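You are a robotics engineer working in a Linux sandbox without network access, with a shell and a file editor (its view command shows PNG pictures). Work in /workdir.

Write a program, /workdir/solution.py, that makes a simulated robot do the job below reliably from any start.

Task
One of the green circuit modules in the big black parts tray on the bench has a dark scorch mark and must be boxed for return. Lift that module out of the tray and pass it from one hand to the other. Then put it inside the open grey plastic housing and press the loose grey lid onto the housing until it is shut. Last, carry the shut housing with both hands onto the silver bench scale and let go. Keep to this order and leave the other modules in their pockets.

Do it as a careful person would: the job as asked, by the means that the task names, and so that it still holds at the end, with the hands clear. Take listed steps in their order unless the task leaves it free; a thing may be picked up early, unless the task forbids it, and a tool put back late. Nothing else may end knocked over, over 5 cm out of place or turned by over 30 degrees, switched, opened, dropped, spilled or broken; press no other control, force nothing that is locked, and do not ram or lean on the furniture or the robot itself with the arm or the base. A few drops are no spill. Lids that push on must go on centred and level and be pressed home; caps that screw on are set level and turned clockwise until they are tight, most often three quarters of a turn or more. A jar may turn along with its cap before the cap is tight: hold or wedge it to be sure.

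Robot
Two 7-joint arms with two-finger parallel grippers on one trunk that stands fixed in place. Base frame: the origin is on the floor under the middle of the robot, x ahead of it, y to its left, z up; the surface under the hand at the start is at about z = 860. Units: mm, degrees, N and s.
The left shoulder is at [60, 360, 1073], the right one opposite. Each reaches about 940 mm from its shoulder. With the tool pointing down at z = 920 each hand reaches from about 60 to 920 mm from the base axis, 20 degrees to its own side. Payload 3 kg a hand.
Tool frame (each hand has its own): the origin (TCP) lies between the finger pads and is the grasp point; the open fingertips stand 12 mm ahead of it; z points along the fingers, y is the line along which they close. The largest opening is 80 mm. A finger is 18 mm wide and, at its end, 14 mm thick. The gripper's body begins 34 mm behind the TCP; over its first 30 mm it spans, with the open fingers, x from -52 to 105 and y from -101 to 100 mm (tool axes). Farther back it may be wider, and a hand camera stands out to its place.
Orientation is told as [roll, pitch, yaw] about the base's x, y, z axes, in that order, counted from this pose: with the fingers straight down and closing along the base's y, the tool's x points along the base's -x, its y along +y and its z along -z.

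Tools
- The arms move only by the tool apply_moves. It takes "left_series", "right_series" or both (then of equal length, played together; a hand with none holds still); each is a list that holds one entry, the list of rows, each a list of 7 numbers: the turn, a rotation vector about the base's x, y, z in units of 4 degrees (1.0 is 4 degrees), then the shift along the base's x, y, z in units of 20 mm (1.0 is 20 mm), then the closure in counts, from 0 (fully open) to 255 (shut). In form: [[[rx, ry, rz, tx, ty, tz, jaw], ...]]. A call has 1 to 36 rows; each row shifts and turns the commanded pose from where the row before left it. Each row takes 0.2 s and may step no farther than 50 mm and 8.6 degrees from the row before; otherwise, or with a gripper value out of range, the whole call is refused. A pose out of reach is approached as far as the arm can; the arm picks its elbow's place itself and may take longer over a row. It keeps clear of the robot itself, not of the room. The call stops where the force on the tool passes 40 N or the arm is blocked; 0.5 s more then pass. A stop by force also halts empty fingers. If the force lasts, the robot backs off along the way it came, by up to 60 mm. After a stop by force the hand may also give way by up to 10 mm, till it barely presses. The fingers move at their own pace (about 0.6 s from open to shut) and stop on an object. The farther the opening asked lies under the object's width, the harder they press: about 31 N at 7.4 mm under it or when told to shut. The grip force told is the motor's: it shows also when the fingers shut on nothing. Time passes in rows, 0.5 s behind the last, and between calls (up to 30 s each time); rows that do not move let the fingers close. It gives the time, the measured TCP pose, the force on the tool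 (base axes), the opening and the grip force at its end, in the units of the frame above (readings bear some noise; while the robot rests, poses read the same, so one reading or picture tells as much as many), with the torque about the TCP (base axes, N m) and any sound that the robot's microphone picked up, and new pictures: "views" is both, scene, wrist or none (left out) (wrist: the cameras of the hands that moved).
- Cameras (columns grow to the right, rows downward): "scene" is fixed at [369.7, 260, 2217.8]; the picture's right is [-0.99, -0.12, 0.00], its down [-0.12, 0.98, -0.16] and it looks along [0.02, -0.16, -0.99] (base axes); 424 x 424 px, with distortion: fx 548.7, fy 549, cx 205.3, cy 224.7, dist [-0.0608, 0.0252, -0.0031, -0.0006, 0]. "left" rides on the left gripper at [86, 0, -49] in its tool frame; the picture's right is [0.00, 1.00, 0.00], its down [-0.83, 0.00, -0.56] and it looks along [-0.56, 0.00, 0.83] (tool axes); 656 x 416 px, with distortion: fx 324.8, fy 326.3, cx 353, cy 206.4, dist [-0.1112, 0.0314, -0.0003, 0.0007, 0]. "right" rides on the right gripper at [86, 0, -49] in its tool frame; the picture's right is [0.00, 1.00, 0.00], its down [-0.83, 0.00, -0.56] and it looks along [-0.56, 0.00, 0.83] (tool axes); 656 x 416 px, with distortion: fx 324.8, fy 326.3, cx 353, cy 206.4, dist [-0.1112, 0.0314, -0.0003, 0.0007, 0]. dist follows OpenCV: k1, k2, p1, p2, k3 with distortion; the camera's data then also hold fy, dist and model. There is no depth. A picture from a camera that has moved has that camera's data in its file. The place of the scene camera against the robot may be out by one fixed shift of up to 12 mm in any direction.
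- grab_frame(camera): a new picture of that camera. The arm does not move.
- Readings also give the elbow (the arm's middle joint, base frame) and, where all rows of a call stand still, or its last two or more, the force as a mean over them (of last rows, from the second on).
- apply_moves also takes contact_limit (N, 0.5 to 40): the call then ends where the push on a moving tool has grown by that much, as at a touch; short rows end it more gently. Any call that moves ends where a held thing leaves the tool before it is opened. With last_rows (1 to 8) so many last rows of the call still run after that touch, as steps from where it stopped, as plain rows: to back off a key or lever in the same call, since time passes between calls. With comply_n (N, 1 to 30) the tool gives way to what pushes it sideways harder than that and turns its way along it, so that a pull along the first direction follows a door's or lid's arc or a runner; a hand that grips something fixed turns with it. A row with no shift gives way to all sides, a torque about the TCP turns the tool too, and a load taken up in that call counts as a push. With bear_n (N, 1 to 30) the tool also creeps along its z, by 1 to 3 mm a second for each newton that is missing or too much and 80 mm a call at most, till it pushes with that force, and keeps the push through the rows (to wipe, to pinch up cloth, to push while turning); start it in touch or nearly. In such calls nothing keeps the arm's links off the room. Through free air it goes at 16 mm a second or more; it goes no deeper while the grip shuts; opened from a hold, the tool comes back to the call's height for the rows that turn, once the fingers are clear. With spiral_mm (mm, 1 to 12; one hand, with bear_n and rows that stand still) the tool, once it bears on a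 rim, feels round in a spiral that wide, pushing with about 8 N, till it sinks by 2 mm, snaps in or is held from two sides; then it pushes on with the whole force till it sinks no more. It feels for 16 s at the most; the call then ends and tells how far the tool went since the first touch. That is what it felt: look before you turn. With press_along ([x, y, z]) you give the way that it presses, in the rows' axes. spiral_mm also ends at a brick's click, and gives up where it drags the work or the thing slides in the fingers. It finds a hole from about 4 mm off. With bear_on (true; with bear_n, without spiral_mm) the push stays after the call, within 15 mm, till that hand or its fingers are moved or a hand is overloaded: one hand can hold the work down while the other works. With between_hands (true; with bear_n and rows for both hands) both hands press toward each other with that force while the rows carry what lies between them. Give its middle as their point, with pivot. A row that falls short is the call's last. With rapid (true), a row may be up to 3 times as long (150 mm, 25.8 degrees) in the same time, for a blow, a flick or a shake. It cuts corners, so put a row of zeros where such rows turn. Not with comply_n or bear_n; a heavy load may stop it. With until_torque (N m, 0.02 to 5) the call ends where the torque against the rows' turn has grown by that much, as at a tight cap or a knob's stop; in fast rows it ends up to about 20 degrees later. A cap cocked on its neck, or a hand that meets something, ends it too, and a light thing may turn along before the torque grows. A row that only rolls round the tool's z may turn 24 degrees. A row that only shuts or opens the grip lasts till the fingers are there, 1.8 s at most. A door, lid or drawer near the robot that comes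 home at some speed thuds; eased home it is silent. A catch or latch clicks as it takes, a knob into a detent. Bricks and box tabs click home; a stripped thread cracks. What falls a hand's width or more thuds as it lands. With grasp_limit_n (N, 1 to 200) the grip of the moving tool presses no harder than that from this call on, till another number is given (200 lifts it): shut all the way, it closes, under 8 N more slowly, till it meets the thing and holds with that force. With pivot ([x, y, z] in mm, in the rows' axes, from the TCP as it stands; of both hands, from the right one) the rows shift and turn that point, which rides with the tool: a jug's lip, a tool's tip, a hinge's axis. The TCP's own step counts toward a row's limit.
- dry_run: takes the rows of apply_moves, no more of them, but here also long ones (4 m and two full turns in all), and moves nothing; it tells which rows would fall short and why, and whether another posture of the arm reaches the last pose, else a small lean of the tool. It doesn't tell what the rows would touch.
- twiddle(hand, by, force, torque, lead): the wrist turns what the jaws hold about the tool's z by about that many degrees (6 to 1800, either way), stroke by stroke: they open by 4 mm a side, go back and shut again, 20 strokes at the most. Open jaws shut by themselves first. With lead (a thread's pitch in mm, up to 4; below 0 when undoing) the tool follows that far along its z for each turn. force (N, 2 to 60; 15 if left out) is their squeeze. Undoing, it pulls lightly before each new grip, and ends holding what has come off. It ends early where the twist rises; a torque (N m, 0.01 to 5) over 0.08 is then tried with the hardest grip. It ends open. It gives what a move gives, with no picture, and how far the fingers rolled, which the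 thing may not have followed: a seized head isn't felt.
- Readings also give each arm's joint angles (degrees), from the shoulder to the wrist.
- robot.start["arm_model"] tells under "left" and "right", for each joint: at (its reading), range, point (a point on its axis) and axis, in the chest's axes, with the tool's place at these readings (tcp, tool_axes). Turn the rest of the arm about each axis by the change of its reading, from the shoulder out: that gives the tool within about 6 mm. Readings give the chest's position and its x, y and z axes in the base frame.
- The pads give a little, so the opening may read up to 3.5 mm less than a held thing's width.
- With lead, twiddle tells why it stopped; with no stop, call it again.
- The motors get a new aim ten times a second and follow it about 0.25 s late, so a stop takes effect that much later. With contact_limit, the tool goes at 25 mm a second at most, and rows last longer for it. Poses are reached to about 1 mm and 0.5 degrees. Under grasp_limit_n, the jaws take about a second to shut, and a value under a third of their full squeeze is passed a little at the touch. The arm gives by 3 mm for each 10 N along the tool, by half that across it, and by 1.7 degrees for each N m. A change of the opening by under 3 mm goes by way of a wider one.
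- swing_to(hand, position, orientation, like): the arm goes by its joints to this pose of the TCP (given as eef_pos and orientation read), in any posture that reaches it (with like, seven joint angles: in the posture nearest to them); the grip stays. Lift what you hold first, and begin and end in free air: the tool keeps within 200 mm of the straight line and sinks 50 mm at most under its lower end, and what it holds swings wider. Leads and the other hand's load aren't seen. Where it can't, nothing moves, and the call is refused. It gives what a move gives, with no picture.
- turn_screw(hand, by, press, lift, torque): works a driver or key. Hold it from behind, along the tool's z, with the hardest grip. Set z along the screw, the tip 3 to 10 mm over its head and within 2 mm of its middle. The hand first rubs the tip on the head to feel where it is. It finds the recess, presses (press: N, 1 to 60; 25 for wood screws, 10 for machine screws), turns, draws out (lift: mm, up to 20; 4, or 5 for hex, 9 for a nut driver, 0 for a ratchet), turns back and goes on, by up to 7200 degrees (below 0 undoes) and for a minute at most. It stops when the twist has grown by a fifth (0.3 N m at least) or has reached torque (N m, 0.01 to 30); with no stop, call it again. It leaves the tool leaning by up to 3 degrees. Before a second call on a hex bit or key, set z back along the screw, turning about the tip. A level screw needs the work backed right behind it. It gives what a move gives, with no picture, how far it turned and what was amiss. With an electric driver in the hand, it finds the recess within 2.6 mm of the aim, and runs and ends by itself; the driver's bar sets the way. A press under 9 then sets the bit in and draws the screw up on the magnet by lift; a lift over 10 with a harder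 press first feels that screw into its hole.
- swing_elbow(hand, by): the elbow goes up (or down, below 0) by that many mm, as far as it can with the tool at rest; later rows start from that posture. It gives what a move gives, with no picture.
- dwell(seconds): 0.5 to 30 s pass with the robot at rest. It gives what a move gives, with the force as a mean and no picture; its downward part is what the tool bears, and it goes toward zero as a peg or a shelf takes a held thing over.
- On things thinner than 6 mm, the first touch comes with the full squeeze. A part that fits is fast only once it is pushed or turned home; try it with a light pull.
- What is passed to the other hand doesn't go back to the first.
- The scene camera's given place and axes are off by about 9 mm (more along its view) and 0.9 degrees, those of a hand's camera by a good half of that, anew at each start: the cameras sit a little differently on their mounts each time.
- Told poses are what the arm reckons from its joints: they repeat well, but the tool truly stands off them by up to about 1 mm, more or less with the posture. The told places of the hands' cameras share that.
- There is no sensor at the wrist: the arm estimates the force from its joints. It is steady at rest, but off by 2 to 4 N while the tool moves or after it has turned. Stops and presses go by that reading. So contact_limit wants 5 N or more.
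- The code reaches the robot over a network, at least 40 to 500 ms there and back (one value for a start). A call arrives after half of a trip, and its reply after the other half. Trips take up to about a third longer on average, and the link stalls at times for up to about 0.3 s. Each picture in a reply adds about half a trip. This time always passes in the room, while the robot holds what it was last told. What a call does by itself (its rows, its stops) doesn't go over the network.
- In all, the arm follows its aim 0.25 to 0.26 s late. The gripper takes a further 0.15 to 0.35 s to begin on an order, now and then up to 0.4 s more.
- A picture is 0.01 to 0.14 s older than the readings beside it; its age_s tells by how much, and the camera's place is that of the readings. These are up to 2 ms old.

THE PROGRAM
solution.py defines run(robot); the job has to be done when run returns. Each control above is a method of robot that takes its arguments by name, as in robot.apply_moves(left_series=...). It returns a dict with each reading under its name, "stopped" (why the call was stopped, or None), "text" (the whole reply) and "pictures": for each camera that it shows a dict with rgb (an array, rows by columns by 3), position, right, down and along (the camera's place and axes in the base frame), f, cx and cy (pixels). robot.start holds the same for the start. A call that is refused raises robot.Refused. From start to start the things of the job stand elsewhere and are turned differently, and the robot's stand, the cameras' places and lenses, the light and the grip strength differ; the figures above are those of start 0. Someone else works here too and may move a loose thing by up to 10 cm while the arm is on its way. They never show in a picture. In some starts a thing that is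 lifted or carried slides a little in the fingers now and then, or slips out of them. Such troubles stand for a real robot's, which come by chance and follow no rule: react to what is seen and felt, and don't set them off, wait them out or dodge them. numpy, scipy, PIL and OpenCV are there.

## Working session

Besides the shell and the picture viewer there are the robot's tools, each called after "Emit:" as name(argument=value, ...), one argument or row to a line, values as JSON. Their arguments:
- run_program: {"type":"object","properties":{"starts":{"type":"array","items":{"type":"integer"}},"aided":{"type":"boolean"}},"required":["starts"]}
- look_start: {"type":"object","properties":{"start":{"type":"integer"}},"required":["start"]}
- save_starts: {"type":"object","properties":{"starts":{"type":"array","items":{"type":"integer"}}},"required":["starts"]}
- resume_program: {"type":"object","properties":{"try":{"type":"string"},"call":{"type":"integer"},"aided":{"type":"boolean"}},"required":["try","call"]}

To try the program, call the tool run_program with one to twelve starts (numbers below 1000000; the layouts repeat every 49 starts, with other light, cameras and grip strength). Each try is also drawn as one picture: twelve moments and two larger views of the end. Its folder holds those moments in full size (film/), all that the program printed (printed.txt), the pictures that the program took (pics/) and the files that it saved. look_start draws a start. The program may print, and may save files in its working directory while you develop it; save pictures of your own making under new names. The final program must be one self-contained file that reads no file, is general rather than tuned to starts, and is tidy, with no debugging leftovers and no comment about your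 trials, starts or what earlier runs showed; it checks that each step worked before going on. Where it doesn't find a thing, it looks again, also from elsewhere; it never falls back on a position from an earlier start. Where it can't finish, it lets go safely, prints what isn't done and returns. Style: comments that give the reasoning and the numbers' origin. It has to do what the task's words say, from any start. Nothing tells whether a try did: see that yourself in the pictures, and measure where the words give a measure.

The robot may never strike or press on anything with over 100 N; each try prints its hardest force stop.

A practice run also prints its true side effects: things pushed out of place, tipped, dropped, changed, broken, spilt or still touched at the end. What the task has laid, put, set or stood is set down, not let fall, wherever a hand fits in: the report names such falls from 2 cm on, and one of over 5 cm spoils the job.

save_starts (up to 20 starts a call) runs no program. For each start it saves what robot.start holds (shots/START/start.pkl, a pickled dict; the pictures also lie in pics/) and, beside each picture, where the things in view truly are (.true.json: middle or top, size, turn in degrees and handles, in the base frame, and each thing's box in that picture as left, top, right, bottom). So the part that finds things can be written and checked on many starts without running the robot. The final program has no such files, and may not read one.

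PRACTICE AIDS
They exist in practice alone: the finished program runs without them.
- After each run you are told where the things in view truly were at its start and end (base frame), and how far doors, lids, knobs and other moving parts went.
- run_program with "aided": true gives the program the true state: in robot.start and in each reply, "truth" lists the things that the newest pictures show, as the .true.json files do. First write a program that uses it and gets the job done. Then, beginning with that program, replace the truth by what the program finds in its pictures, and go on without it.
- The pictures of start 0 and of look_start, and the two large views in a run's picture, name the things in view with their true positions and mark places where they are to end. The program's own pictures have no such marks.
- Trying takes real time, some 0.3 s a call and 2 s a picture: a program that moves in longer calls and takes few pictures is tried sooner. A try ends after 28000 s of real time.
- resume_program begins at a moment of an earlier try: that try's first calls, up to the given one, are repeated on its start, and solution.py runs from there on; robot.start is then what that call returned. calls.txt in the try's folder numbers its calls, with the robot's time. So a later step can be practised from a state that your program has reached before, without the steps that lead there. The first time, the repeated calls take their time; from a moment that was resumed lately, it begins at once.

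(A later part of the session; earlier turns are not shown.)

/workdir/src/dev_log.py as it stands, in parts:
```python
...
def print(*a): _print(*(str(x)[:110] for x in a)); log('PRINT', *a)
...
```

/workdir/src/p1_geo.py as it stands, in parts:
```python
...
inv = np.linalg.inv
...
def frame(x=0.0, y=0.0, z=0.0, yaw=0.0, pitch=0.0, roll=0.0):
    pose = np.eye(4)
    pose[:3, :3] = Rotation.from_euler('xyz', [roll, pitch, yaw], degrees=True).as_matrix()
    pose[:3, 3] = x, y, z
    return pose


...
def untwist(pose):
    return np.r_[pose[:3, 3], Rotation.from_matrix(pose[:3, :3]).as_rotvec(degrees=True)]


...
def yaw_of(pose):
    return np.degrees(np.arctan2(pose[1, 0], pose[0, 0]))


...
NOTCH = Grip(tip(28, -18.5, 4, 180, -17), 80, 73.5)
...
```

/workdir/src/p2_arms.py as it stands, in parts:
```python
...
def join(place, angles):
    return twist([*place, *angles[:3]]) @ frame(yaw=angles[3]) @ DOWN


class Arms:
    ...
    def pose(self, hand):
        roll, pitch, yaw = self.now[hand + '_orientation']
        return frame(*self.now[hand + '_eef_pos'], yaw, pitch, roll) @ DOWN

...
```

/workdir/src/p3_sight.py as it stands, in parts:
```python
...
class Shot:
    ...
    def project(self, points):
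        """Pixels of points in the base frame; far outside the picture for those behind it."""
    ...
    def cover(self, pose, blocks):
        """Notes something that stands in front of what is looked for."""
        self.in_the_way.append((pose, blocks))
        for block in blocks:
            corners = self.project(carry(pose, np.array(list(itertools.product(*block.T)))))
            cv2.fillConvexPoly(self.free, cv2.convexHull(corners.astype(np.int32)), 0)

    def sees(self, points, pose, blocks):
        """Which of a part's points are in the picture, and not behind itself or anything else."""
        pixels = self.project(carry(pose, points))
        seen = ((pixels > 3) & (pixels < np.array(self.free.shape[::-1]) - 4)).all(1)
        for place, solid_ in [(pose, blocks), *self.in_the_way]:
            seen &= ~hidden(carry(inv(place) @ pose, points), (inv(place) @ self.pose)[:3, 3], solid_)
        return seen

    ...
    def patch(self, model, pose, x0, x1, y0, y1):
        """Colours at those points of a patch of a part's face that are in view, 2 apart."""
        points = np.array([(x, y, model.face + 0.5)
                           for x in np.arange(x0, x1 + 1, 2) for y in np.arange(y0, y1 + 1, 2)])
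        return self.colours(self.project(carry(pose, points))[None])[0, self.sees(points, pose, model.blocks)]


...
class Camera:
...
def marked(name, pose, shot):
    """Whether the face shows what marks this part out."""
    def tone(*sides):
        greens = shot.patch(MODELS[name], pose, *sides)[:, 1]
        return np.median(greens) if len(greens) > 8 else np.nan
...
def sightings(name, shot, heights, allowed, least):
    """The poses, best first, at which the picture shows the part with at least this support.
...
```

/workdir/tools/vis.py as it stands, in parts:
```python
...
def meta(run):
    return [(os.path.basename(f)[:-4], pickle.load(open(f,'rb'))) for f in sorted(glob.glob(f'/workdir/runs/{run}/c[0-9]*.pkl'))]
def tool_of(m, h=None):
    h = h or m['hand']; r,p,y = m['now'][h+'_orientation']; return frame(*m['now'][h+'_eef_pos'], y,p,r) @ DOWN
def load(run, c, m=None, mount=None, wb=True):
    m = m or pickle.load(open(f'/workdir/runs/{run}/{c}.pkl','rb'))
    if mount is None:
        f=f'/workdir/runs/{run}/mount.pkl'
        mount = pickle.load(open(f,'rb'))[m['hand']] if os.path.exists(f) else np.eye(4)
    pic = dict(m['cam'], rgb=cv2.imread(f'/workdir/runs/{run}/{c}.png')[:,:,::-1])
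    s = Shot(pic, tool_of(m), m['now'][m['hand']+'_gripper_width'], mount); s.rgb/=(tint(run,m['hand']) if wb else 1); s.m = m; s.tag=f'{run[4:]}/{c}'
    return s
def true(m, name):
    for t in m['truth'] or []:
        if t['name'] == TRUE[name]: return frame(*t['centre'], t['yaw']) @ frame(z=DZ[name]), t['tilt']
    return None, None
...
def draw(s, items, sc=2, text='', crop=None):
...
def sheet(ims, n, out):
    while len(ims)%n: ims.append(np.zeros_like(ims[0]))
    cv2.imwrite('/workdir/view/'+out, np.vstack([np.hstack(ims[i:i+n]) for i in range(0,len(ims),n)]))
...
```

```bash
cd /workdir; cat >> tools/vis.py <<'E'
def load2(run,c,cover=False):
    m=pickle.load(open(f'/workdir/runs/{run}/{c}.pkl','rb')); s=load(run,c,m,m['mount'],False)
    if m['cast'] is not None: s.rgb*=m['cast'][1]/m['cast']
    s.tool=tool_of(m); s.hold=m['held'][m['hand']]
    if cover and s.hold: s.cover(s.tool@inv(s.hold[1]),MODELS[s.hold[0]].blocks)
    return s
def each(pattern,where):
    for run in sorted(os.path.basename(d) for d in glob.glob('/workdir/runs/'+pattern)):
        for c,m in meta(run):
            if m['where'].endswith(where): yield run,c,m
E
cat > /tmp/h.py <<'E'
exec(open('/workdir/tools/vis.py').read())
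ims=[];seen=set()
for run,c,m in each('01[34]_*','put_module_in'):
    if run in seen: continue
    seen.add(run); s=load2(run,c)
    F=[fit(MODELS['module side'],s.tool@frame(pitch=p)@inv(NOTCH.pose),[s],(2,.7,2,.4,3,.4)) for p in (0,-4,4,-9,9,-15,15)]
    print(run[4:],' '.join(f'{q:.2f}/{untwist(NOTCH.pose@inv(s.tool)@P)[4]:.0f}' for P,q in F),untwist(NOTCH.pose@inv(s.tool)@max(F,key=lambda f:f[1])[0]))
    if run in('014_start24','014_start0'): ims+= [draw(s,[(MODELS['module side'],P,(0,0,255))],2,crop=(700,400)) for P in (F[0][0],max(F,key=lambda f:f[1])[0])]
sheet(ims,2,'side.png')
E
rm -f view/*.png; python3 /tmp/h.py
```

```text
start0 0.60/-0 0.56/1 0.34/-3 0.12/6 0.27/-9 0.11/13 0.37/-15 [ 0.4 -0.6  0.5 -0.2 -0.1  0. ]
start20 0.57/0 0.59/1 0.30/-3 0.15/6 0.24/-9 0.11/13 0.25/-15 [-0.4  0.8  1.   0.1  1.1 -0.1]
start0 0.50/-0 0.51/0 0.24/-3 0.12/6 0.26/-10 0.21/12 0.29/-14 [ 0.3 -0.5  0.4  0.1  0.1 -0.1]
start1 0.58/1 0.59/1 0.28/-3 0.21/7 0.23/-7 0.15/13 0.33/-15 [-0.4 -0.   0.2 -0.   0.8 -0.1]
start18 0.51/1 0.50/1 0.19/-5 0.15/6 0.26/-9 0.11/12 0.33/-13 [ 0.9  0.1  1.5  0.   1.3 -0.1]
start20 0.57/1 0.57/1 0.31/-3 0.13/6 0.19/-9 0.10/13 0.26/-14 [-0.   0.4  0.4  0.   0.7 -0. ]
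start21 0.61/0 0.57/2 0.31/-4 0.12/7 0.26/-9 0.11/13 0.44/-17 [ 0.4 -0.9  1.9 -0.1  0.5  0.1]
start24 0.37/-1 0.41/-1 0.37/-1 0.11/8 0.30/-8 0.09/13 0.45/-16 [  4.5  -0.5 -11.4  -0.1 -16.4  -0.1]
start28 0.58/1 0.58/1 0.36/-1 0.11/9 0.24/-7 0.09/14 0.42/-16 [-0.6 -1.  -0.2 -0.   1.2 -0.1]
start36 0.50/-0 0.16/4 0.50/-0 0.10/7 0.26/-9 0.08/13 0.26/-14 [-0.3 -0.4 -1.  -0.1 -0.2 -0.1]
start4 0.50/1 0.50/1 0.21/-6 0.15/6 0.25/-7 0.28/13 0.47/-15 [-0.3 -1.2  1.1  0.   0.9 -0.1]
start40 0.56/0 0.60/1 0.20/-5 0.14/6 0.33/-8 0.10/13 0.37/-14 [-0.9  1.   2.2  0.4  1.4 -0. ]
start47 0.60/1 0.60/1 0.21/-3 0.21/7 0.20/-8 0.13/13 0.35/-15 [ 0.4  0.4  1.5  0.   1.2 -0. ]
start5 0.53/1 0.53/1 0.25/-6 0.17/7 0.22/-10 0.09/13 0.20/-14 [ 0.9 -1.   1.2 -0.2  0.9 -0.1]
```

View /workdir/view/side.png

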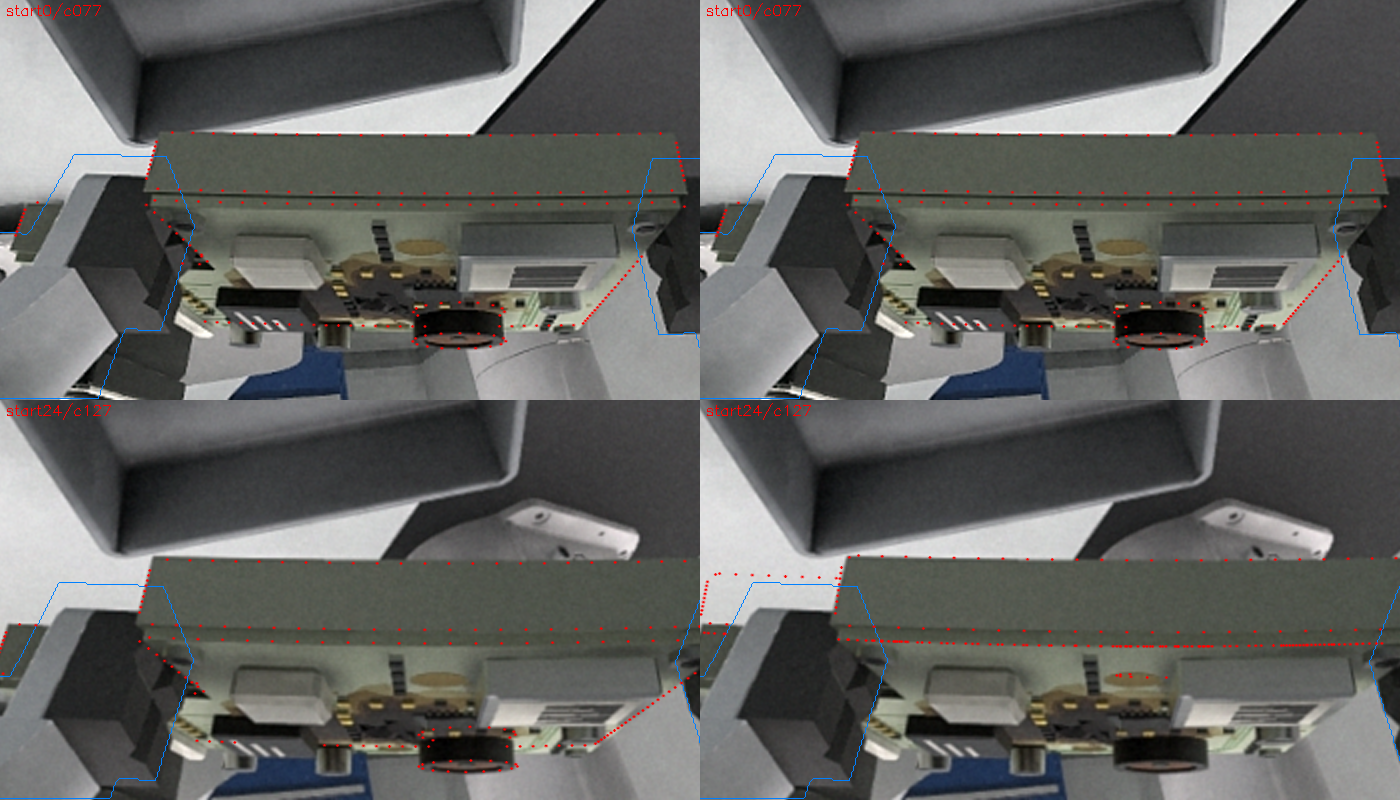

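```bash
cd /workdir; python3 tools/ev.py -a 014_start5 | grep 'spot lid\|track lid' | cut -c1-120; cat > /tmp/h.py <<'E'
exec(open('/workdir/tools/vis.py').read())
ims=[]
for c in ('c028','c030','c105','c107','c109','c111'):
    if not os.path.exists(f'/workdir/runs/014_start5/{c}.pkl'): continue
    s=load2('014_start5',c); T=frame(500,-180,918,-90); P,q=fit(MODELS['lid'],T,[s],(2,2,2,.5,.5,1))
    ims.append(draw(s,[],1,f'{q:.2f} marked {marked("lid",P,s)}'))
sheet(ims,2,'lid5.png')
E
rm -f view/*.png; python3 /tmp/h.py
```

```text
28 spot lid 9 q0.55 err [ 1.4 -0.1 2.2] yaw 0.3 tilt 2.2/0 cpu 12
30 spot lid 0 cpu 12
32 spot lid 1 q0.68 err [-1. -0.7 0.7] yaw 0.3 tilt 0.3/0 cpu 0
105 spot lid 6 q0.61 err [127.6 80.9 -7.2] yaw -177.9 tilt 2.5/0 cpu 9
107 spot lid 1 q0.80 err [-0.4 1.3 1.3] yaw 0.6 tilt 0.2/0 cpu 0
109 spot lid 6 q0.61 err [-52.9 181. -42.3] yaw 93.9 tilt 5.2/0 cpu 9
111 spot lid 11 q0.62 err [ 0.6 -0.4 1.2] yaw 0.6 tilt 0.1/0 cpu 11
113 spot lid 1 q0.68 err [-0.3 -0.6 1.3] yaw 0.4 tilt 0.3/0 cpu 0
116 track lid q0.72 err [ 0.3 -1.1 1.5] yaw 0.5 tilt 0.3/0 moved [ 0.6 -0.5 0.2 -0.2 0.1 0.1]
154 spot lid 1 q0.67 err [-0.4 -0.2 0.2] yaw 0.8 tilt 0.3/0 cpu 0
```

View /workdir/view/lid5.png

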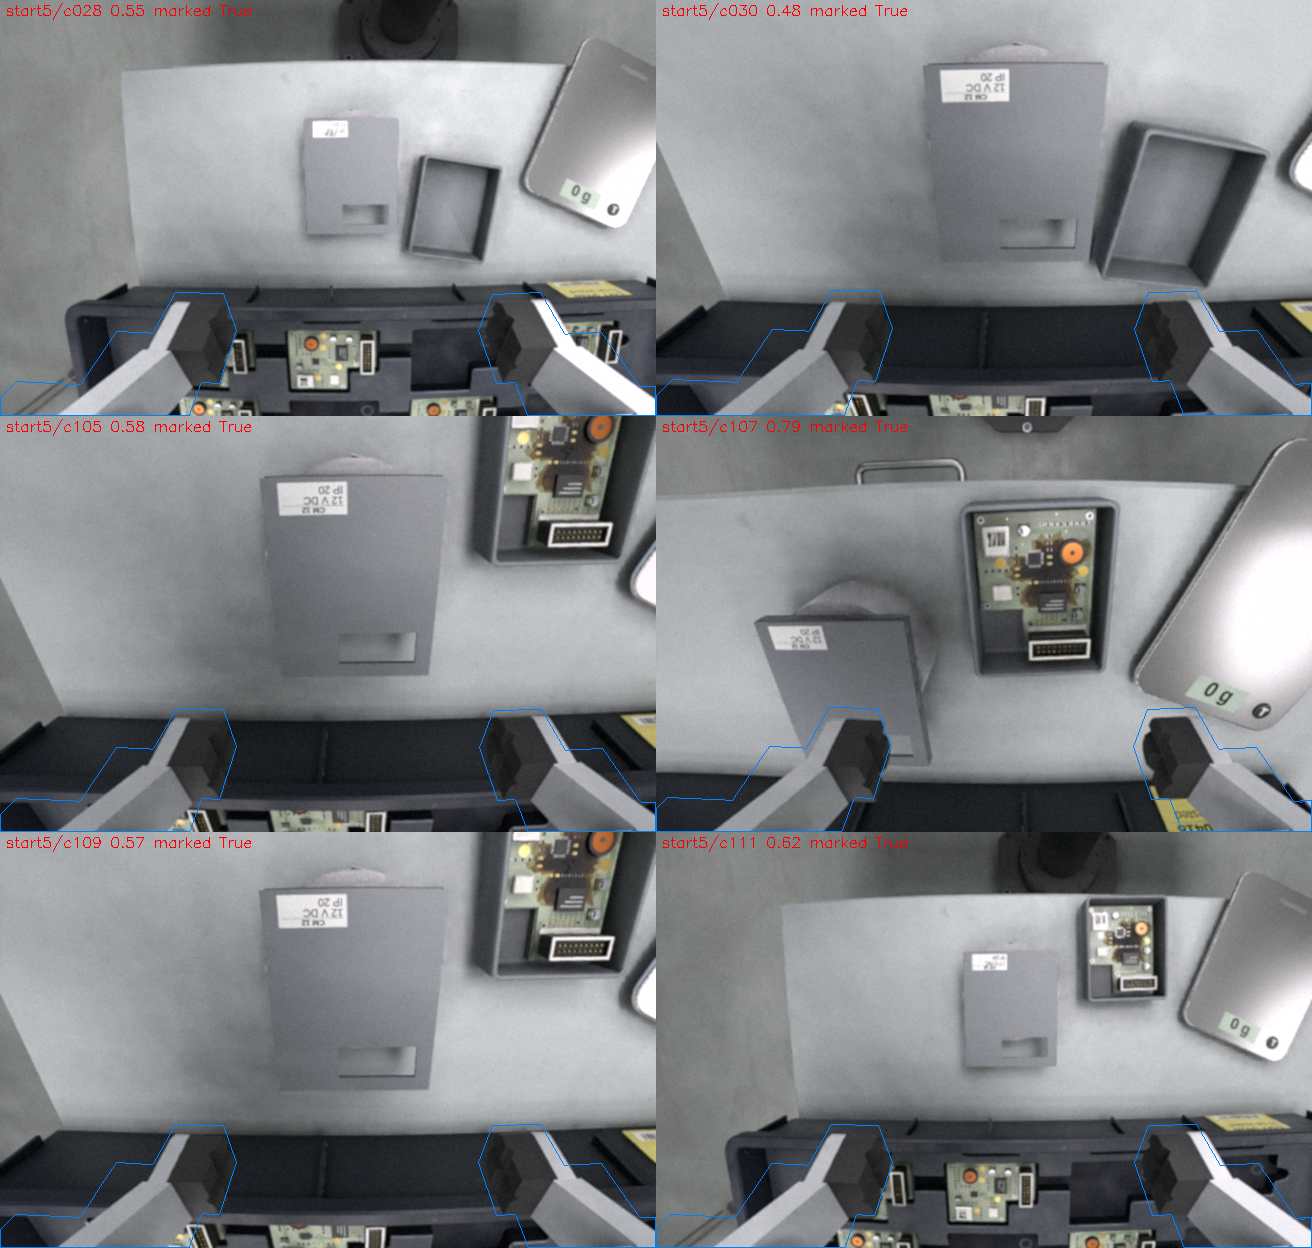

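```bash
cd /workdir; cat > /tmp/h.py <<'E'
exec(open('/workdir/tools/vis.py').read())
M=MODELS['lid']; out=[]
for run,c,m in each('014_*','look_at'):
    T,t=true(m,'lid')
    if T is None or m['held'][m['hand']] or int(c[1:])<25: continue
    s=load2(run,c)
    if s.sees(M.points,T,M.blocks).mean()<.45 or np.linalg.norm(s.project(T[None,:3,3])[0]-s.middle)>130: continue
    P,q=fit(M,T,[s],(2,2,2,3,3,1)); g=s.patch(M,P,-46,46,-40,24)[:,1]; tone=lambda *a: np.median(s.patch(M,P,*a)[:,1])
    lo,md,hi=np.percentile(g,(5,50,95)); out.append((q,(hi-lo)/md,tone(30,43,-63,-48)/tone(20,44,-42,-30),run[9:]+c))
A=np.array([o[:3] for o in out]); print(len(A),np.nanpercentile(A,(0,2,10,50,90,98,100),axis=0).T.round(2).tolist())
print([ (o[3],*np.round(o[:3],2).tolist()) for o in sorted(out,key=lambda o:o[2])[:5]]); print([ (o[3],*np.round(o[:3],2).tolist()) for o in sorted(out,key=lambda o:-o[1])[:5]])
for c in ('c028','c105','c109'):
    s=load2('014_start5',c)
    for P in sightings('lid',s,860+np.array([58,41.5,10,26,74]),lambda p:True,.4)[:7]:
        g=s.patch(M,P,-46,46,-40,24)[:,1]; tone=lambda *a: np.median(s.patch(M,P,*a)[:,1]); lo,md,hi=np.percentile(g,(5,50,95)) if len(g) else (0,1,0)
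        print(c,P[:3,3],'%.0f q %.2f spread %.2f label %.2f seen %.2f'%(yaw_of(P),fit(M,P,[s],(1,1,1,1,1,1))[1],(hi-lo)/md,tone(30,43,-63,-48)/tone(20,44,-42,-30),len(g)/47/33))
E
python3 /tmp/h.py 2>&1 | grep -v Warn
```

```text
113 [[0.47, 0.57, 0.62, 0.73, 0.77, 0.79, 0.8], [0.09, 0.11, 0.15, 0.35, 0.45, 0.5, 0.51], [1.5, 1.53, 1.63, 1.79, 1.89, 1.94, 1.97]]
[('20c028', 0.58, 0.11, 1.5), ('4c209', 0.75, 0.49, 1.51), ('28c107', 0.71, 0.35, 1.52), ('5c028', 0.56, 0.13, 1.54), ('24c028', 0.64, 0.11, 1.55)]
[('4c114', 0.79, 0.51, 1.69), ('4c117', 0.76, 0.51, 1.7), ('4c119', 0.77, 0.5, 1.71), ('4c206', 0.77, 0.5, 1.69), ('4c209', 0.75, 0.49, 1.51)]
c028 [ 499.9 -181.3  918. ] -90 q 0.55 spread 0.13 label 1.54 seen 1.00
c028 [ 499.8 -181.4  919.8] -90 q 0.55 spread 0.13 label 1.54 seen 1.00
c028 [ 499.8 -181.5  921.7] -90 q 0.53 spread 0.13 label 1.54 seen 1.00
c105 [414.5 -55.2 910.8] 92 q 0.61 spread 1.62 label 1.50 seen 0.85
c105 [435.9  -4.7 874.8] 4 q 0.59 spread 2.12 label 1.82 seen 0.97
c105 [ 500.3 -181.3  918.1] -90 q 0.59 spread 0.36 label 1.85 seen 1.00
c105 [ 500.3 -181.3  917.9] -90 q 0.58 spread 0.36 label 1.85 seen 1.00
c105 [ 500.3 -181.2  917.9] -90 q 0.58 spread 0.36 label 1.83 seen 1.00
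c105 [414.  -22.7 870.9] 93 q 0.52 spread 1.96 label 1.45 seen 0.95
c109 [435.3  -3.3 875.7] 4 q 0.61 spread 2.12 label 1.77 seen 0.95
c109 [414.1 -54.1 912. ] 92 q 0.60 spread 1.63 label 1.49 seen 0.83
c109 [ 499.8 -180.3  918.8] -90 q 0.57 spread 0.36 label 1.84 seen 1.00
c109 [ 499.9 -180.3  918.5] -90 q 0.57 spread 0.36 label 1.84 seen 1.00
c109 [ 499.9 -180.3  918.3] -90 q 0.57 spread 0.36 label 1.84 seen 1.00
c109 [413.3 -21.5 872.3] 93 q 0.52 spread 1.74 label 1.49 seen 0.91
c109 [ 487.  -181.6  919.2] 90 q 0.41 spread 0.36 label 1.20 seen 1.00
```

```bash
cd /workdir && wc -l src/* && cat build.sh && cat src/p1_geo.py
```

```text
   84 src/dev_log.py
  209 src/p1_geo.py
   91 src/p2_arms.py
  424 src/p3_sight.py
  130 src/p4_plan.py
  570 src/p5_job.py
 1508 total
#!/bin/bash
# build.sh [dev_*.py ...]: solution.py = the parts, plus the named hooks
cd /workdir/src; cat p1_geo.py p2_arms.py p3_sight.py p4_plan.py p5_job.py "$@" > ../solution.py; python3 -m py_compile ../solution.py && wc -l ../solution.py
"""Box the scorched module, shut the housing and carry it onto the bench scale.

Lengths are in mm and angles in degrees. Poses are 4x4 matrices in the base frame.
"""
import itertools
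import re
from collections import namedtuple

import cv2
import numpy as np
import scipy.fft
from scipy.ndimage import gaussian_filter, gaussian_filter1d, map_coordinates
from scipy.optimize import least_squares
from scipy.spatial.transform import Rotation

LEFT, RIGHT = 'left', 'right'
HANDS = (LEFT, RIGHT)
BENCH = 860.0


class Setback(Exception):
    """A step did not go as planned; the job looks afresh and goes on from what it sees."""


# ---------------------------------------------------------------- poses

inv = np.linalg.inv
DOWN = np.diag([-1.0, 1.0, -1.0, 1.0])      # the tool at orientation [0, 0, 0]


def frame(x=0.0, y=0.0, z=0.0, yaw=0.0, pitch=0.0, roll=0.0):
    pose = np.eye(4)
    pose[:3, :3] = Rotation.from_euler('xyz', [roll, pitch, yaw], degrees=True).as_matrix()
    pose[:3, 3] = x, y, z
    return pose


def twist(step):
    """The pose of a shift and a rotation vector, six numbers."""
    pose = np.eye(4)
    pose[:3, :3] = Rotation.from_rotvec(step[3:], degrees=True).as_matrix()
    pose[:3, 3] = step[:3]
    return pose


def untwist(pose):
    return np.r_[pose[:3, 3], Rotation.from_matrix(pose[:3, :3]).as_rotvec(degrees=True)]


def apart(one, other):
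    """Distance and angle between two poses."""
    step = untwist(inv(one) @ other)
    return np.linalg.norm(step[:3]), np.linalg.norm(step[3:])


def tip(x, y, z, yaw=0.0, pitch=0.0):
    """The tool with the middle of its fingertips (12 ahead of the TCP) at x, y, z.

    At yaw 0 the camera is on the -x side; a positive pitch raises it.
    """
    return frame(x, y, z, yaw, pitch) @ DOWN @ frame(z=-12)


def up(pose, height):
    return frame(z=height) @ pose


def carry(pose, points):
    """Points given in a frame, or in each of several, told in that frame's parent."""
    return points @ np.swapaxes(pose[..., :3, :3], -1, -2) + pose[..., None, :3, 3]


def wrap(angle):
    return (angle + 180) % 360 - 180


def yaw_of(pose):
    return np.degrees(np.arctan2(pose[1, 0], pose[0, 0]))


def tilt_of(pose):
    return np.degrees(np.arccos(np.clip(pose[2, 2], -1, 1)))


def level(pose):
    return frame(*pose[:3, 3], yaw_of(pose))


def facing(pose, other):
    """The pose or its half turn, whichever is nearer the other: the open housing looks alike in both."""
    return pose if pose[:3, 0] @ other[:3, 0] > 0 else pose @ frame(yaw=180)


def way_between(start, end, bow=0.0):
    """Level poses from one to another, on a line that bows out along x by so much."""
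    turn = wrap(yaw_of(end) - yaw_of(start))
    return np.array([frame(*start[:3, 3] + share * (end[:3, 3] - start[:3, 3])
                           + (bow * np.sin(np.pi * share), 0, 0), yaw_of(start) + share * turn)
                     for share in np.linspace(0, 1, 9)])


# ---------------------------------------------------------------- the parts and how they are held
# Sizes are those of the parts themselves. Each frame lies under the middle of its part, the
# lid's on top of it. The module's connector and the lid's window are both on the +y side.

HOUSING = np.array([51.0, 64.0, 38.0])      # half width, half length, height
LID = np.array([55.0, 68.0, 10.0])
SCALE = np.array([85.0, 110.0, 18.0])
FLOOR = 4.0                                 # the housing's floor
SHUT = 41.5                                 # top of the shut lid: the walls and its plate
TARE_BUTTON = np.array([55.0, -85.5, 18.0])
TRAY_HEIGHT, TESTER_HEIGHT, STAND_HEIGHT = 105.0, 73.0, 48.0

Grip = namedtuple('Grip', 'pose opening width')     # tool in the part's frame, jaws open, jaws shut

# The connector (44 x 16, top at 30) is all that stands out of a pocket (17 deep). Holding its -x
# end and leaning that way leaves the notched side of the board free for the other hand.
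CONNECTOR = Grip(tip(-28, 43, 20, 0, -14), 30, 15.6)
# The board is 86 x 112, but only 74 across from its notch: the one span that the jaws can take.
NOTCH = Grip(tip(28, -18.5, 4, 180, -17), 80, 73.5)
# One finger in the lid's window, the other on its edge. The camera is raised clear of the tray.
WINDOW = Grip(tip(33.5, 45.6, -5, -90, 18), 56, 43.0)
# Upright grips by which a part that has slipped out can be moved to where those above have room:
# across or along the connector; from the lid's window to its side or its end, or spread in the window.
SPARE_GRIPS = {name: [Grip(tip(x, y, z, yaw + half), opening, width)
                      for x, y, z, yaw, opening, width in grips for half in (0, 180)]
               for name, grips in (('module', [(-15, 43, 19, 0, 30, 15.6), (-15.6, 43, 19, 90, 60, 44.0)]),
                                   ('lid', [(33.5, 44.5, -6, 90, 56, 43.0), (-15, 62.2, -6, 0, 22, 11.5),
                                            (-16, 44.3, -5.5, 90, 10, 25.0)]))}

# A finger (14 thick) does not fit in the 4.5 gap between module and wall. So the module goes in
# +y edge first, tilted just so far that the finger on its -y edge stays over the wall. With the
# low edge at y = 52, the tilted connector and the high edge both clear the walls by about 3.
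SEAT = frame(-41.5, 53, FLOOR) @ twist([0, 0, 0, -13.5, -7.5, 0]) @ frame(43, -56, 0)


# ---------------------------------------------------------------- room for the arms

SHOULDER = {LEFT: np.array([60.0, 360.0, 1073.0]), RIGHT: np.array([60.0, -360.0, 1073.0])}
# An obstacle: a rectangle, grown all round by a radius, that stands up to a z in the base frame.
Box = namedtuple('Box', 'pose half_x half_y radius top')


def hand_points(opening):
    """Points on the hull of the gripper, in the tool frame."""
    def swept(profile, ys):
        return [(x, y, z) for x, z in profile for y in ys]
    pad = opening / 2
    points = swept([(-9, 12), (9, 12), (-9, -5), (9, -5)], (-pad - 14, -pad, pad, pad + 14))
    points += swept([(-11, -23), (11, -23)], (-pad - 25, pad + 25))
    points += swept([(s * x, z) for s in (-1, 1) for x, z in ((17, -34), (27, -55), (32, -80))],
                    np.linspace(-101, 101, 9))                                   # body
    points += swept([(-52, -45), (-52, -83)], (-17, 17))                         # block at its back
    points += swept([(90, -47), (72, -56), (110, -70), (90, -83)], (-25, 0, 25))  # camera
    points += [(50 * np.cos(a), 50 * np.sin(a), z)
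               for a in np.arange(8) * np.pi / 4 for z in (-105, -170)]          # wrist
    return np.array(points, float)


def outline(half_x, half_y, z=0.0):
    """Points round a rectangle, about 25 apart."""
    xs, ys = (np.linspace(-half, half, int(half / 12) + 2) for half in (half_x, half_y))
    return np.array([(x, y, z) for x in xs for y in ys if abs(x) == half_x or abs(y) == half_y])


def outside(excess):
    """Signed distance from a box, given by how much each coordinate exceeds the box's."""
    return np.linalg.norm(np.maximum(excess, 0), axis=-1) + np.minimum(excess.max(-1), 0)


def clearance(poses, points, boxes):
    """For each pose, the least distance from the points that it carries to any of the boxes.

    Heights are known twice as well as places on the bench, so a gap overhead counts double.
    """
    least = np.full(np.shape(poses)[:-2], 200.0)
    for box in boxes:
        local = carry(inv(box.pose) @ poses, points)
        out = np.abs(local[..., :2]) - (box.half_x, box.half_y)
        out = np.stack([outside(out) - box.radius, 2 * (local[..., 2] + box.pose[2, 3] - box.top)], -1)
        least = np.minimum(least, outside(out).min(-1))
    return least


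def wrist_of(hand, poses):
    """The last joint's place and the wrist's middle (207 behind the TCP, then 88 aside)."""
    along = poses[..., :3, 2]
    joint = poses[..., :3, 3] - 207 * along
    aside = SHOULDER[hand] - joint
    aside -= (aside * along).sum(-1, keepdims=True) * along
    return joint, joint + 88 * aside / np.linalg.norm(aside, axis=-1, keepdims=True)


def in_reach(hand, poses):
    """Whether the arm can take these poses in its natural posture, elbow up.

    Stretched, shoulder and wrist are 719 apart. The last joint ranges from -209 to 119, which
    leaves a gap of 16 to each side of 135; 20 more allow for where the arm puts its elbow.
    """
    joint, wrist = wrist_of(hand, poses)
    stretch = np.linalg.norm(wrist - SHOULDER[hand], axis=-1)
    x, y = ((poses[..., :3, axis] * (wrist - joint)).sum(-1) for axis in (0, 1))
    roll = np.degrees(np.arctan2(y, x)) * (1 if hand == LEFT else -1)
    return (stretch > 200) & (stretch < 708) & (np.abs(wrap(roll - 135)) > 36)


def room(hand, poses, opening, boxes):
    """The gripper's clearance at these poses; far below zero where the arm cannot get there."""
    return np.where(in_reach(hand, poses), clearance(poses, hand_points(opening), boxes), -200.0)
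```

```bash
cd /workdir && cat src/p2_arms.py src/p4_plan.py
```

```text
# ---------------------------------------------------------------- moving the arms

def split(hand, pose):
    """An orientation as a lean (rotation vector) and a yaw that lies in the last joint's range."""
    along = pose[:3, 2]
    axis = np.cross([0, 0, -1], along)
    sine = np.linalg.norm(axis)
    lean = axis / max(sine, 1e-9) * np.degrees(np.arctan2(sine, -along[2]))
    bearing = pose[:2, 3] - SHOULDER[hand][:2]
    middle = np.degrees(np.arctan2(bearing[1], bearing[0])) + (-45 if hand == LEFT else 45)
    yaw = yaw_of(twist([0, 0, 0, *-lean]) @ pose @ DOWN)
    return np.r_[lean, middle + wrap(yaw - middle)]


def join(place, angles):
    return twist([*place, *angles[:3]]) @ frame(yaw=angles[3]) @ DOWN


class Arms:
    """Turns poses into rows, and keeps the latest readings."""

    def __init__(self, robot):
        self.robot = robot
        self.now = robot.start
        self.jaw = {hand: 0 for hand in HANDS}
        self.sound = None   # the last that was heard of the lid: 'snap' as it shuts, 'pop' as it opens

    def pose(self, hand):
        roll, pitch, yaw = self.now[hand + '_orientation']
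        return frame(*self.now[hand + '_eef_pos'], yaw, pitch, roll) @ DOWN

    def width(self, hand):
        return self.now[hand + '_gripper_width']

    def listen(self, reply):
        for sound in re.findall('snap|pop', reply['text'].partition('heard:')[2].partition('\n')[0]):
            self.sound = sound
        return reply

    def rows(self, ways, step):
        """Rows through each hand's poses, at most step mm and 7.5 degrees (of 8.6 allowed) each."""
        rows = {hand: [] for hand in ways}
        for leg in range(len(next(iter(ways.values()))) - 1):
            ends = {hand: [np.r_[pose[:3, 3], split(hand, pose)] for pose in way[leg:leg + 2]]
                    for hand, way in ways.items()}
            count = int(np.ceil(max(max(np.linalg.norm((b - a)[:3]) / step,
                                        (np.linalg.norm((b - a)[3:6]) + abs((b - a)[6])) / 7.5)
                                    for a, b in ends.values())))
            for hand, (a, b) in ends.items():
                poses = [join(point[:3], point[3:]) for point in np.linspace(a, b, count + 1)]
                for before, after in zip(poses, poses[1:]):
                    turn = untwist(after @ inv(before))[3:]
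                    shift = after[:3, 3] - before[:3, 3]
                    rows[hand].append([*(turn / 4).tolist(), *(shift / 20).tolist(), self.jaw[hand]])
        return rows

    def play(self, rows, **options):
        """Plays rows, 36 to a call, and tells why the robot stopped early, if it did."""
        for first in range(0, len(next(iter(rows.values()))), 36):
            series = {hand + '_series': [rows[hand][first:first + 36]] for hand in rows}
            self.now = self.listen(self.robot.apply_moves(**series, **options))
            if self.now['stopped']:
                return self.now['stopped']
        return None

    def move(self, ways, step=40):
        """Takes each hand through its poses, where nothing is to be met."""
        stopped = self.play(self.rows({hand: [self.pose(hand), *ways[hand]] for hand in ways}, step))
        if stopped:
            raise Setback(f'a move was stopped ({stopped})')
        for hand, way in ways.items():
            distance, angle = apart(self.pose(hand), way[-1])
            if distance > 8 or angle > 4:
                raise Setback(f'the {hand} hand fell short by {distance:.0f} mm')

    def feel(self, ways, limit=6, step=2.5):
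        """Goes through the poses till a touch, and returns how many mm were left to go.

        A stop comes 0.25 s late, which at 2.5 a row is 3 mm, or some 10 N more.
        """
        self.play(self.rows({hand: [self.pose(hand), *ways[hand]] for hand in ways}, step),
                  contact_limit=limit)
        return max(apart(self.pose(hand), way[-1])[0] for hand, way in ways.items())

    def jaws(self, openings, squeeze=200):
        """Sets the openings (0: shut and squeeze). The fingers need up to 0.75 + 0.6 s for it."""
        for hand, opening in openings.items():
            self.jaw[hand] = round(255 * (1 - opening / 80))
        self.play({hand: [[0] * 6 + [self.jaw[hand]]] * 6 for hand in openings}, grasp_limit_n=squeeze)


# ---------------------------------------------------------------- plans for a given layout

# Clearances: the least that will do, what to go ahead with, and what to aim for if there is a choice.
SCANT, ENOUGH, AMPLE = 3.0, 7.0, 13.0
CORNER_WIDTH = 30.0             # opening at which the pads meet the two walls of a corner
LIFT = 45.0                     # two-handed carry: well over the scale and its button, yet low
DRAWN = frame(5, 5)             # how far the housing is drawn along while the lid goes on
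BOWS = (0, -35, -70)            # a way may bow toward the robot, to pass the tray's corner

Carry = namedtuple('Carry', 'grips way end')


def corner_grip(corner, lean):
    """The tool astride an upright corner of the housing, camera outward, leaning outward.

    The pads (18.5 high) stand proud of the fingers, so they reach the walls under the lid's skirt.
    That begins 31.5 up, and a pad that touched it would prise it off, so they end 3 or 4 lower.
    """
    sx, sy = ((1, 1), (-1, 1), (-1, -1), (1, -1))[corner % 4]
    inward = frame(sx * HOUSING[0], sy * HOUSING[1], 0, 225 + 90 * corner)
    return inward @ frame(CORNER_WIDTH / 2, 0, 9 + lean / 8, 0, -lean) @ DOWN @ frame(9, 0, -12)


def carry_room(grips, poses, boxes):
    """Clearance of both hands that hold the housing at these poses, and of wrist from wrist."""
    tools = {hand: poses @ grips[hand] for hand in HANDS}
    least = np.minimum(*(room(hand, tools[hand], CORNER_WIDTH + 24, boxes) for hand in HANDS))
    for a, b in itertools.product(*(wrist_of(hand, tools[hand]) for hand in HANDS)):
        least = np.minimum(least, np.linalg.norm(a - b, axis=-1) - 140)     # two wrists' radii
    # Each hand stays on its own side, so that the arms do not cross.
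    across = tools[LEFT][..., :3, 3] - tools[RIGHT][..., :3, 3]
    return np.where(across[..., 1] > 0.45 * np.linalg.norm(across, axis=-1), least, -200.0)


def corner_grips(right_leans):
    """Pairs of opposite corners. Upright hands clear most; a little lean parts the wrists."""
    return [{LEFT: corner_grip(corner + 2, left), RIGHT: corner_grip(corner, right)}
            for right in right_leans for left in (8, 0) for corner in range(4)]


def right_leans(scale):
    """Leaning outward adds to the right arm's reach, which a far scale calls for."""
    distance = np.linalg.norm((scale[:3, 3] - SHOULDER[RIGHT])[:2])
    return (8, 2, 16) if distance < 860 else (16, 26) if distance < 925 else (26,)


def plan_carry(housing, scale, boxes, wanted):
    """Grips and an end pose as near the scale's middle as the arms allow, or None."""
    shifts = [(0, 0)] + [(r * np.cos(a), r * np.sin(a))
                         for r in range(12, 110, 12) for a in np.arange(16) * np.pi / 8]
    options = [(np.hypot(*shift) + 0.15 * abs(turn), shift, turn)
               for shift in shifts for turn in range(-60, 61, 15)]
    options.sort(key=lambda option: option[0])
    costs = np.array([option[0] for option in options])
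    ends = np.array([frame(*scale[:2, 3] + shift, scale[2, 3] + SCALE[2], yaw_of(housing) + turn)
                     for _, shift, turn in options])
    # The housing's weight must come well inside the plate, and none of it near the tare button.
    good = (np.abs((inv(scale) @ ends)[:, :2, 3]) < SCALE[:2] - 22).all(1)
    button = carry(inv(ends) @ scale, TARE_BUTTON[None])[:, 0, :2]
    good &= (np.abs(button) - HOUSING[:2]).max(1) > 22
    ends, costs = ends[good], costs[good]
    others = [box for name, box in boxes.items() if name != 'scale']
    best, least_cost = None, np.inf
    for grips in corner_grips(right_leans(scale)):
        start = carry_room(grips, housing, boxes.values())
        if start < wanted:
            continue
        finish = carry_room(grips, ends, others)
        cost = costs + 2 * np.maximum(20 - np.minimum(start, finish), 0)
        for i in np.argsort(np.where(finish >= wanted, cost, np.inf))[:12]:
            if finish[i] < wanted or cost[i] >= least_cost:
                break
            for bow in BOWS:
                way = way_between(up(housing, LIFT), up(ends[i], LIFT - SCALE[2]), bow)
                if min(carry_room(grips, way, boxes.values()).min(),
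                       clearance(way, outline(*LID[:2]), others).min()) >= wanted:
                    best, least_cost = Carry(grips, way, ends[i]), cost[i]
                    break
    return best


def work_room(poses, steps, scale, boxes):
    """The least clearance that these steps would have, for each of several poses of the housing."""
    lid_gone = [box for name, box in boxes.items() if name != 'lid']
    drawn = DRAWN if 'lid' in steps else np.eye(4)
    rooms = {
        'module': lambda at: room(RIGHT, at @ SEAT @ NOTCH.pose, NOTCH.opening, boxes.values()),
        'lid': lambda at: room(RIGHT, up(at, SHUT) @ WINDOW.pose, WINDOW.opening, lid_gone),
        'carry': lambda at: np.max([carry_room(grips, at @ drawn, lid_gone)
                                    for grips in corner_grips(right_leans(scale))], 0)}
    least = np.full(len(poses), 200.0)
    for step in steps:
        alive = least > 0
        least[alive] = np.minimum(least[alive], rooms[step](poses[alive]))
    return least


def handles(lid_on):
    """Grips by which one hand can slide the housing along the bench."""
    if not lid_on:      # a wall, over the module's parts and beside its connector
        places = ((28, 62.3, 0), (0, -62.3, 0), (49.3, 0, 90), (-49.3, 0, 90))
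        return [Grip(tip(x, y, 24, yaw + flip), 24, 3.5) for x, y, yaw in places for flip in (0, 180)]
    return [grip._replace(pose=up(grip.pose, SHUT)) for grip in SPARE_GRIPS['lid']]


def plan_slide(housing, steps, scale, boxes, edge, wanted):
    """The shortest slide along the bench that makes room for the steps: (grip, way) or None."""
    x, y = housing[:2, 3]
    options = sorted((np.hypot(dx, dy) + 0.7 * abs(turn), dx, dy, turn)
                     for dx in range(-192, 61, 12) for dy in range(-156, 157, 12)
                     for turn in range(-90, 91, 10) if x + dx > edge + 55)
    footprint = outline(*HOUSING[:2], 5.0)
    halves = [np.eye(4), frame(yaw=180)] if 'module' in steps else [np.eye(4)]
    for first in range(0, len(options), 300):
        ends = np.array([frame(x + dx, y + dy, min(housing[2, 3], BENCH + 1), yaw_of(housing) + turn)
                         for _, dx, dy, turn in options[first:first + 300]])
        ends = ends[clearance(ends, footprint, boxes.values()) > wanted]
        work = np.max([work_room(ends @ half, steps, scale, boxes) for half in halves], 0)
        for end in ends[work >= wanted]:
            way = way_between(housing, end)
            free = clearance(way, footprint, boxes.values())
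            if free.min() < min(ENOUGH, free[0] - 1):
                continue
            grips = handles(lid_on='lid' not in steps and 'module' not in steps)
            rooms = [room(LEFT, way @ grip.pose, grip.opening, boxes.values()).min() for grip in grips]
            if max(rooms) > ENOUGH:
                return grips[np.argmax(rooms)], way
    return None
```

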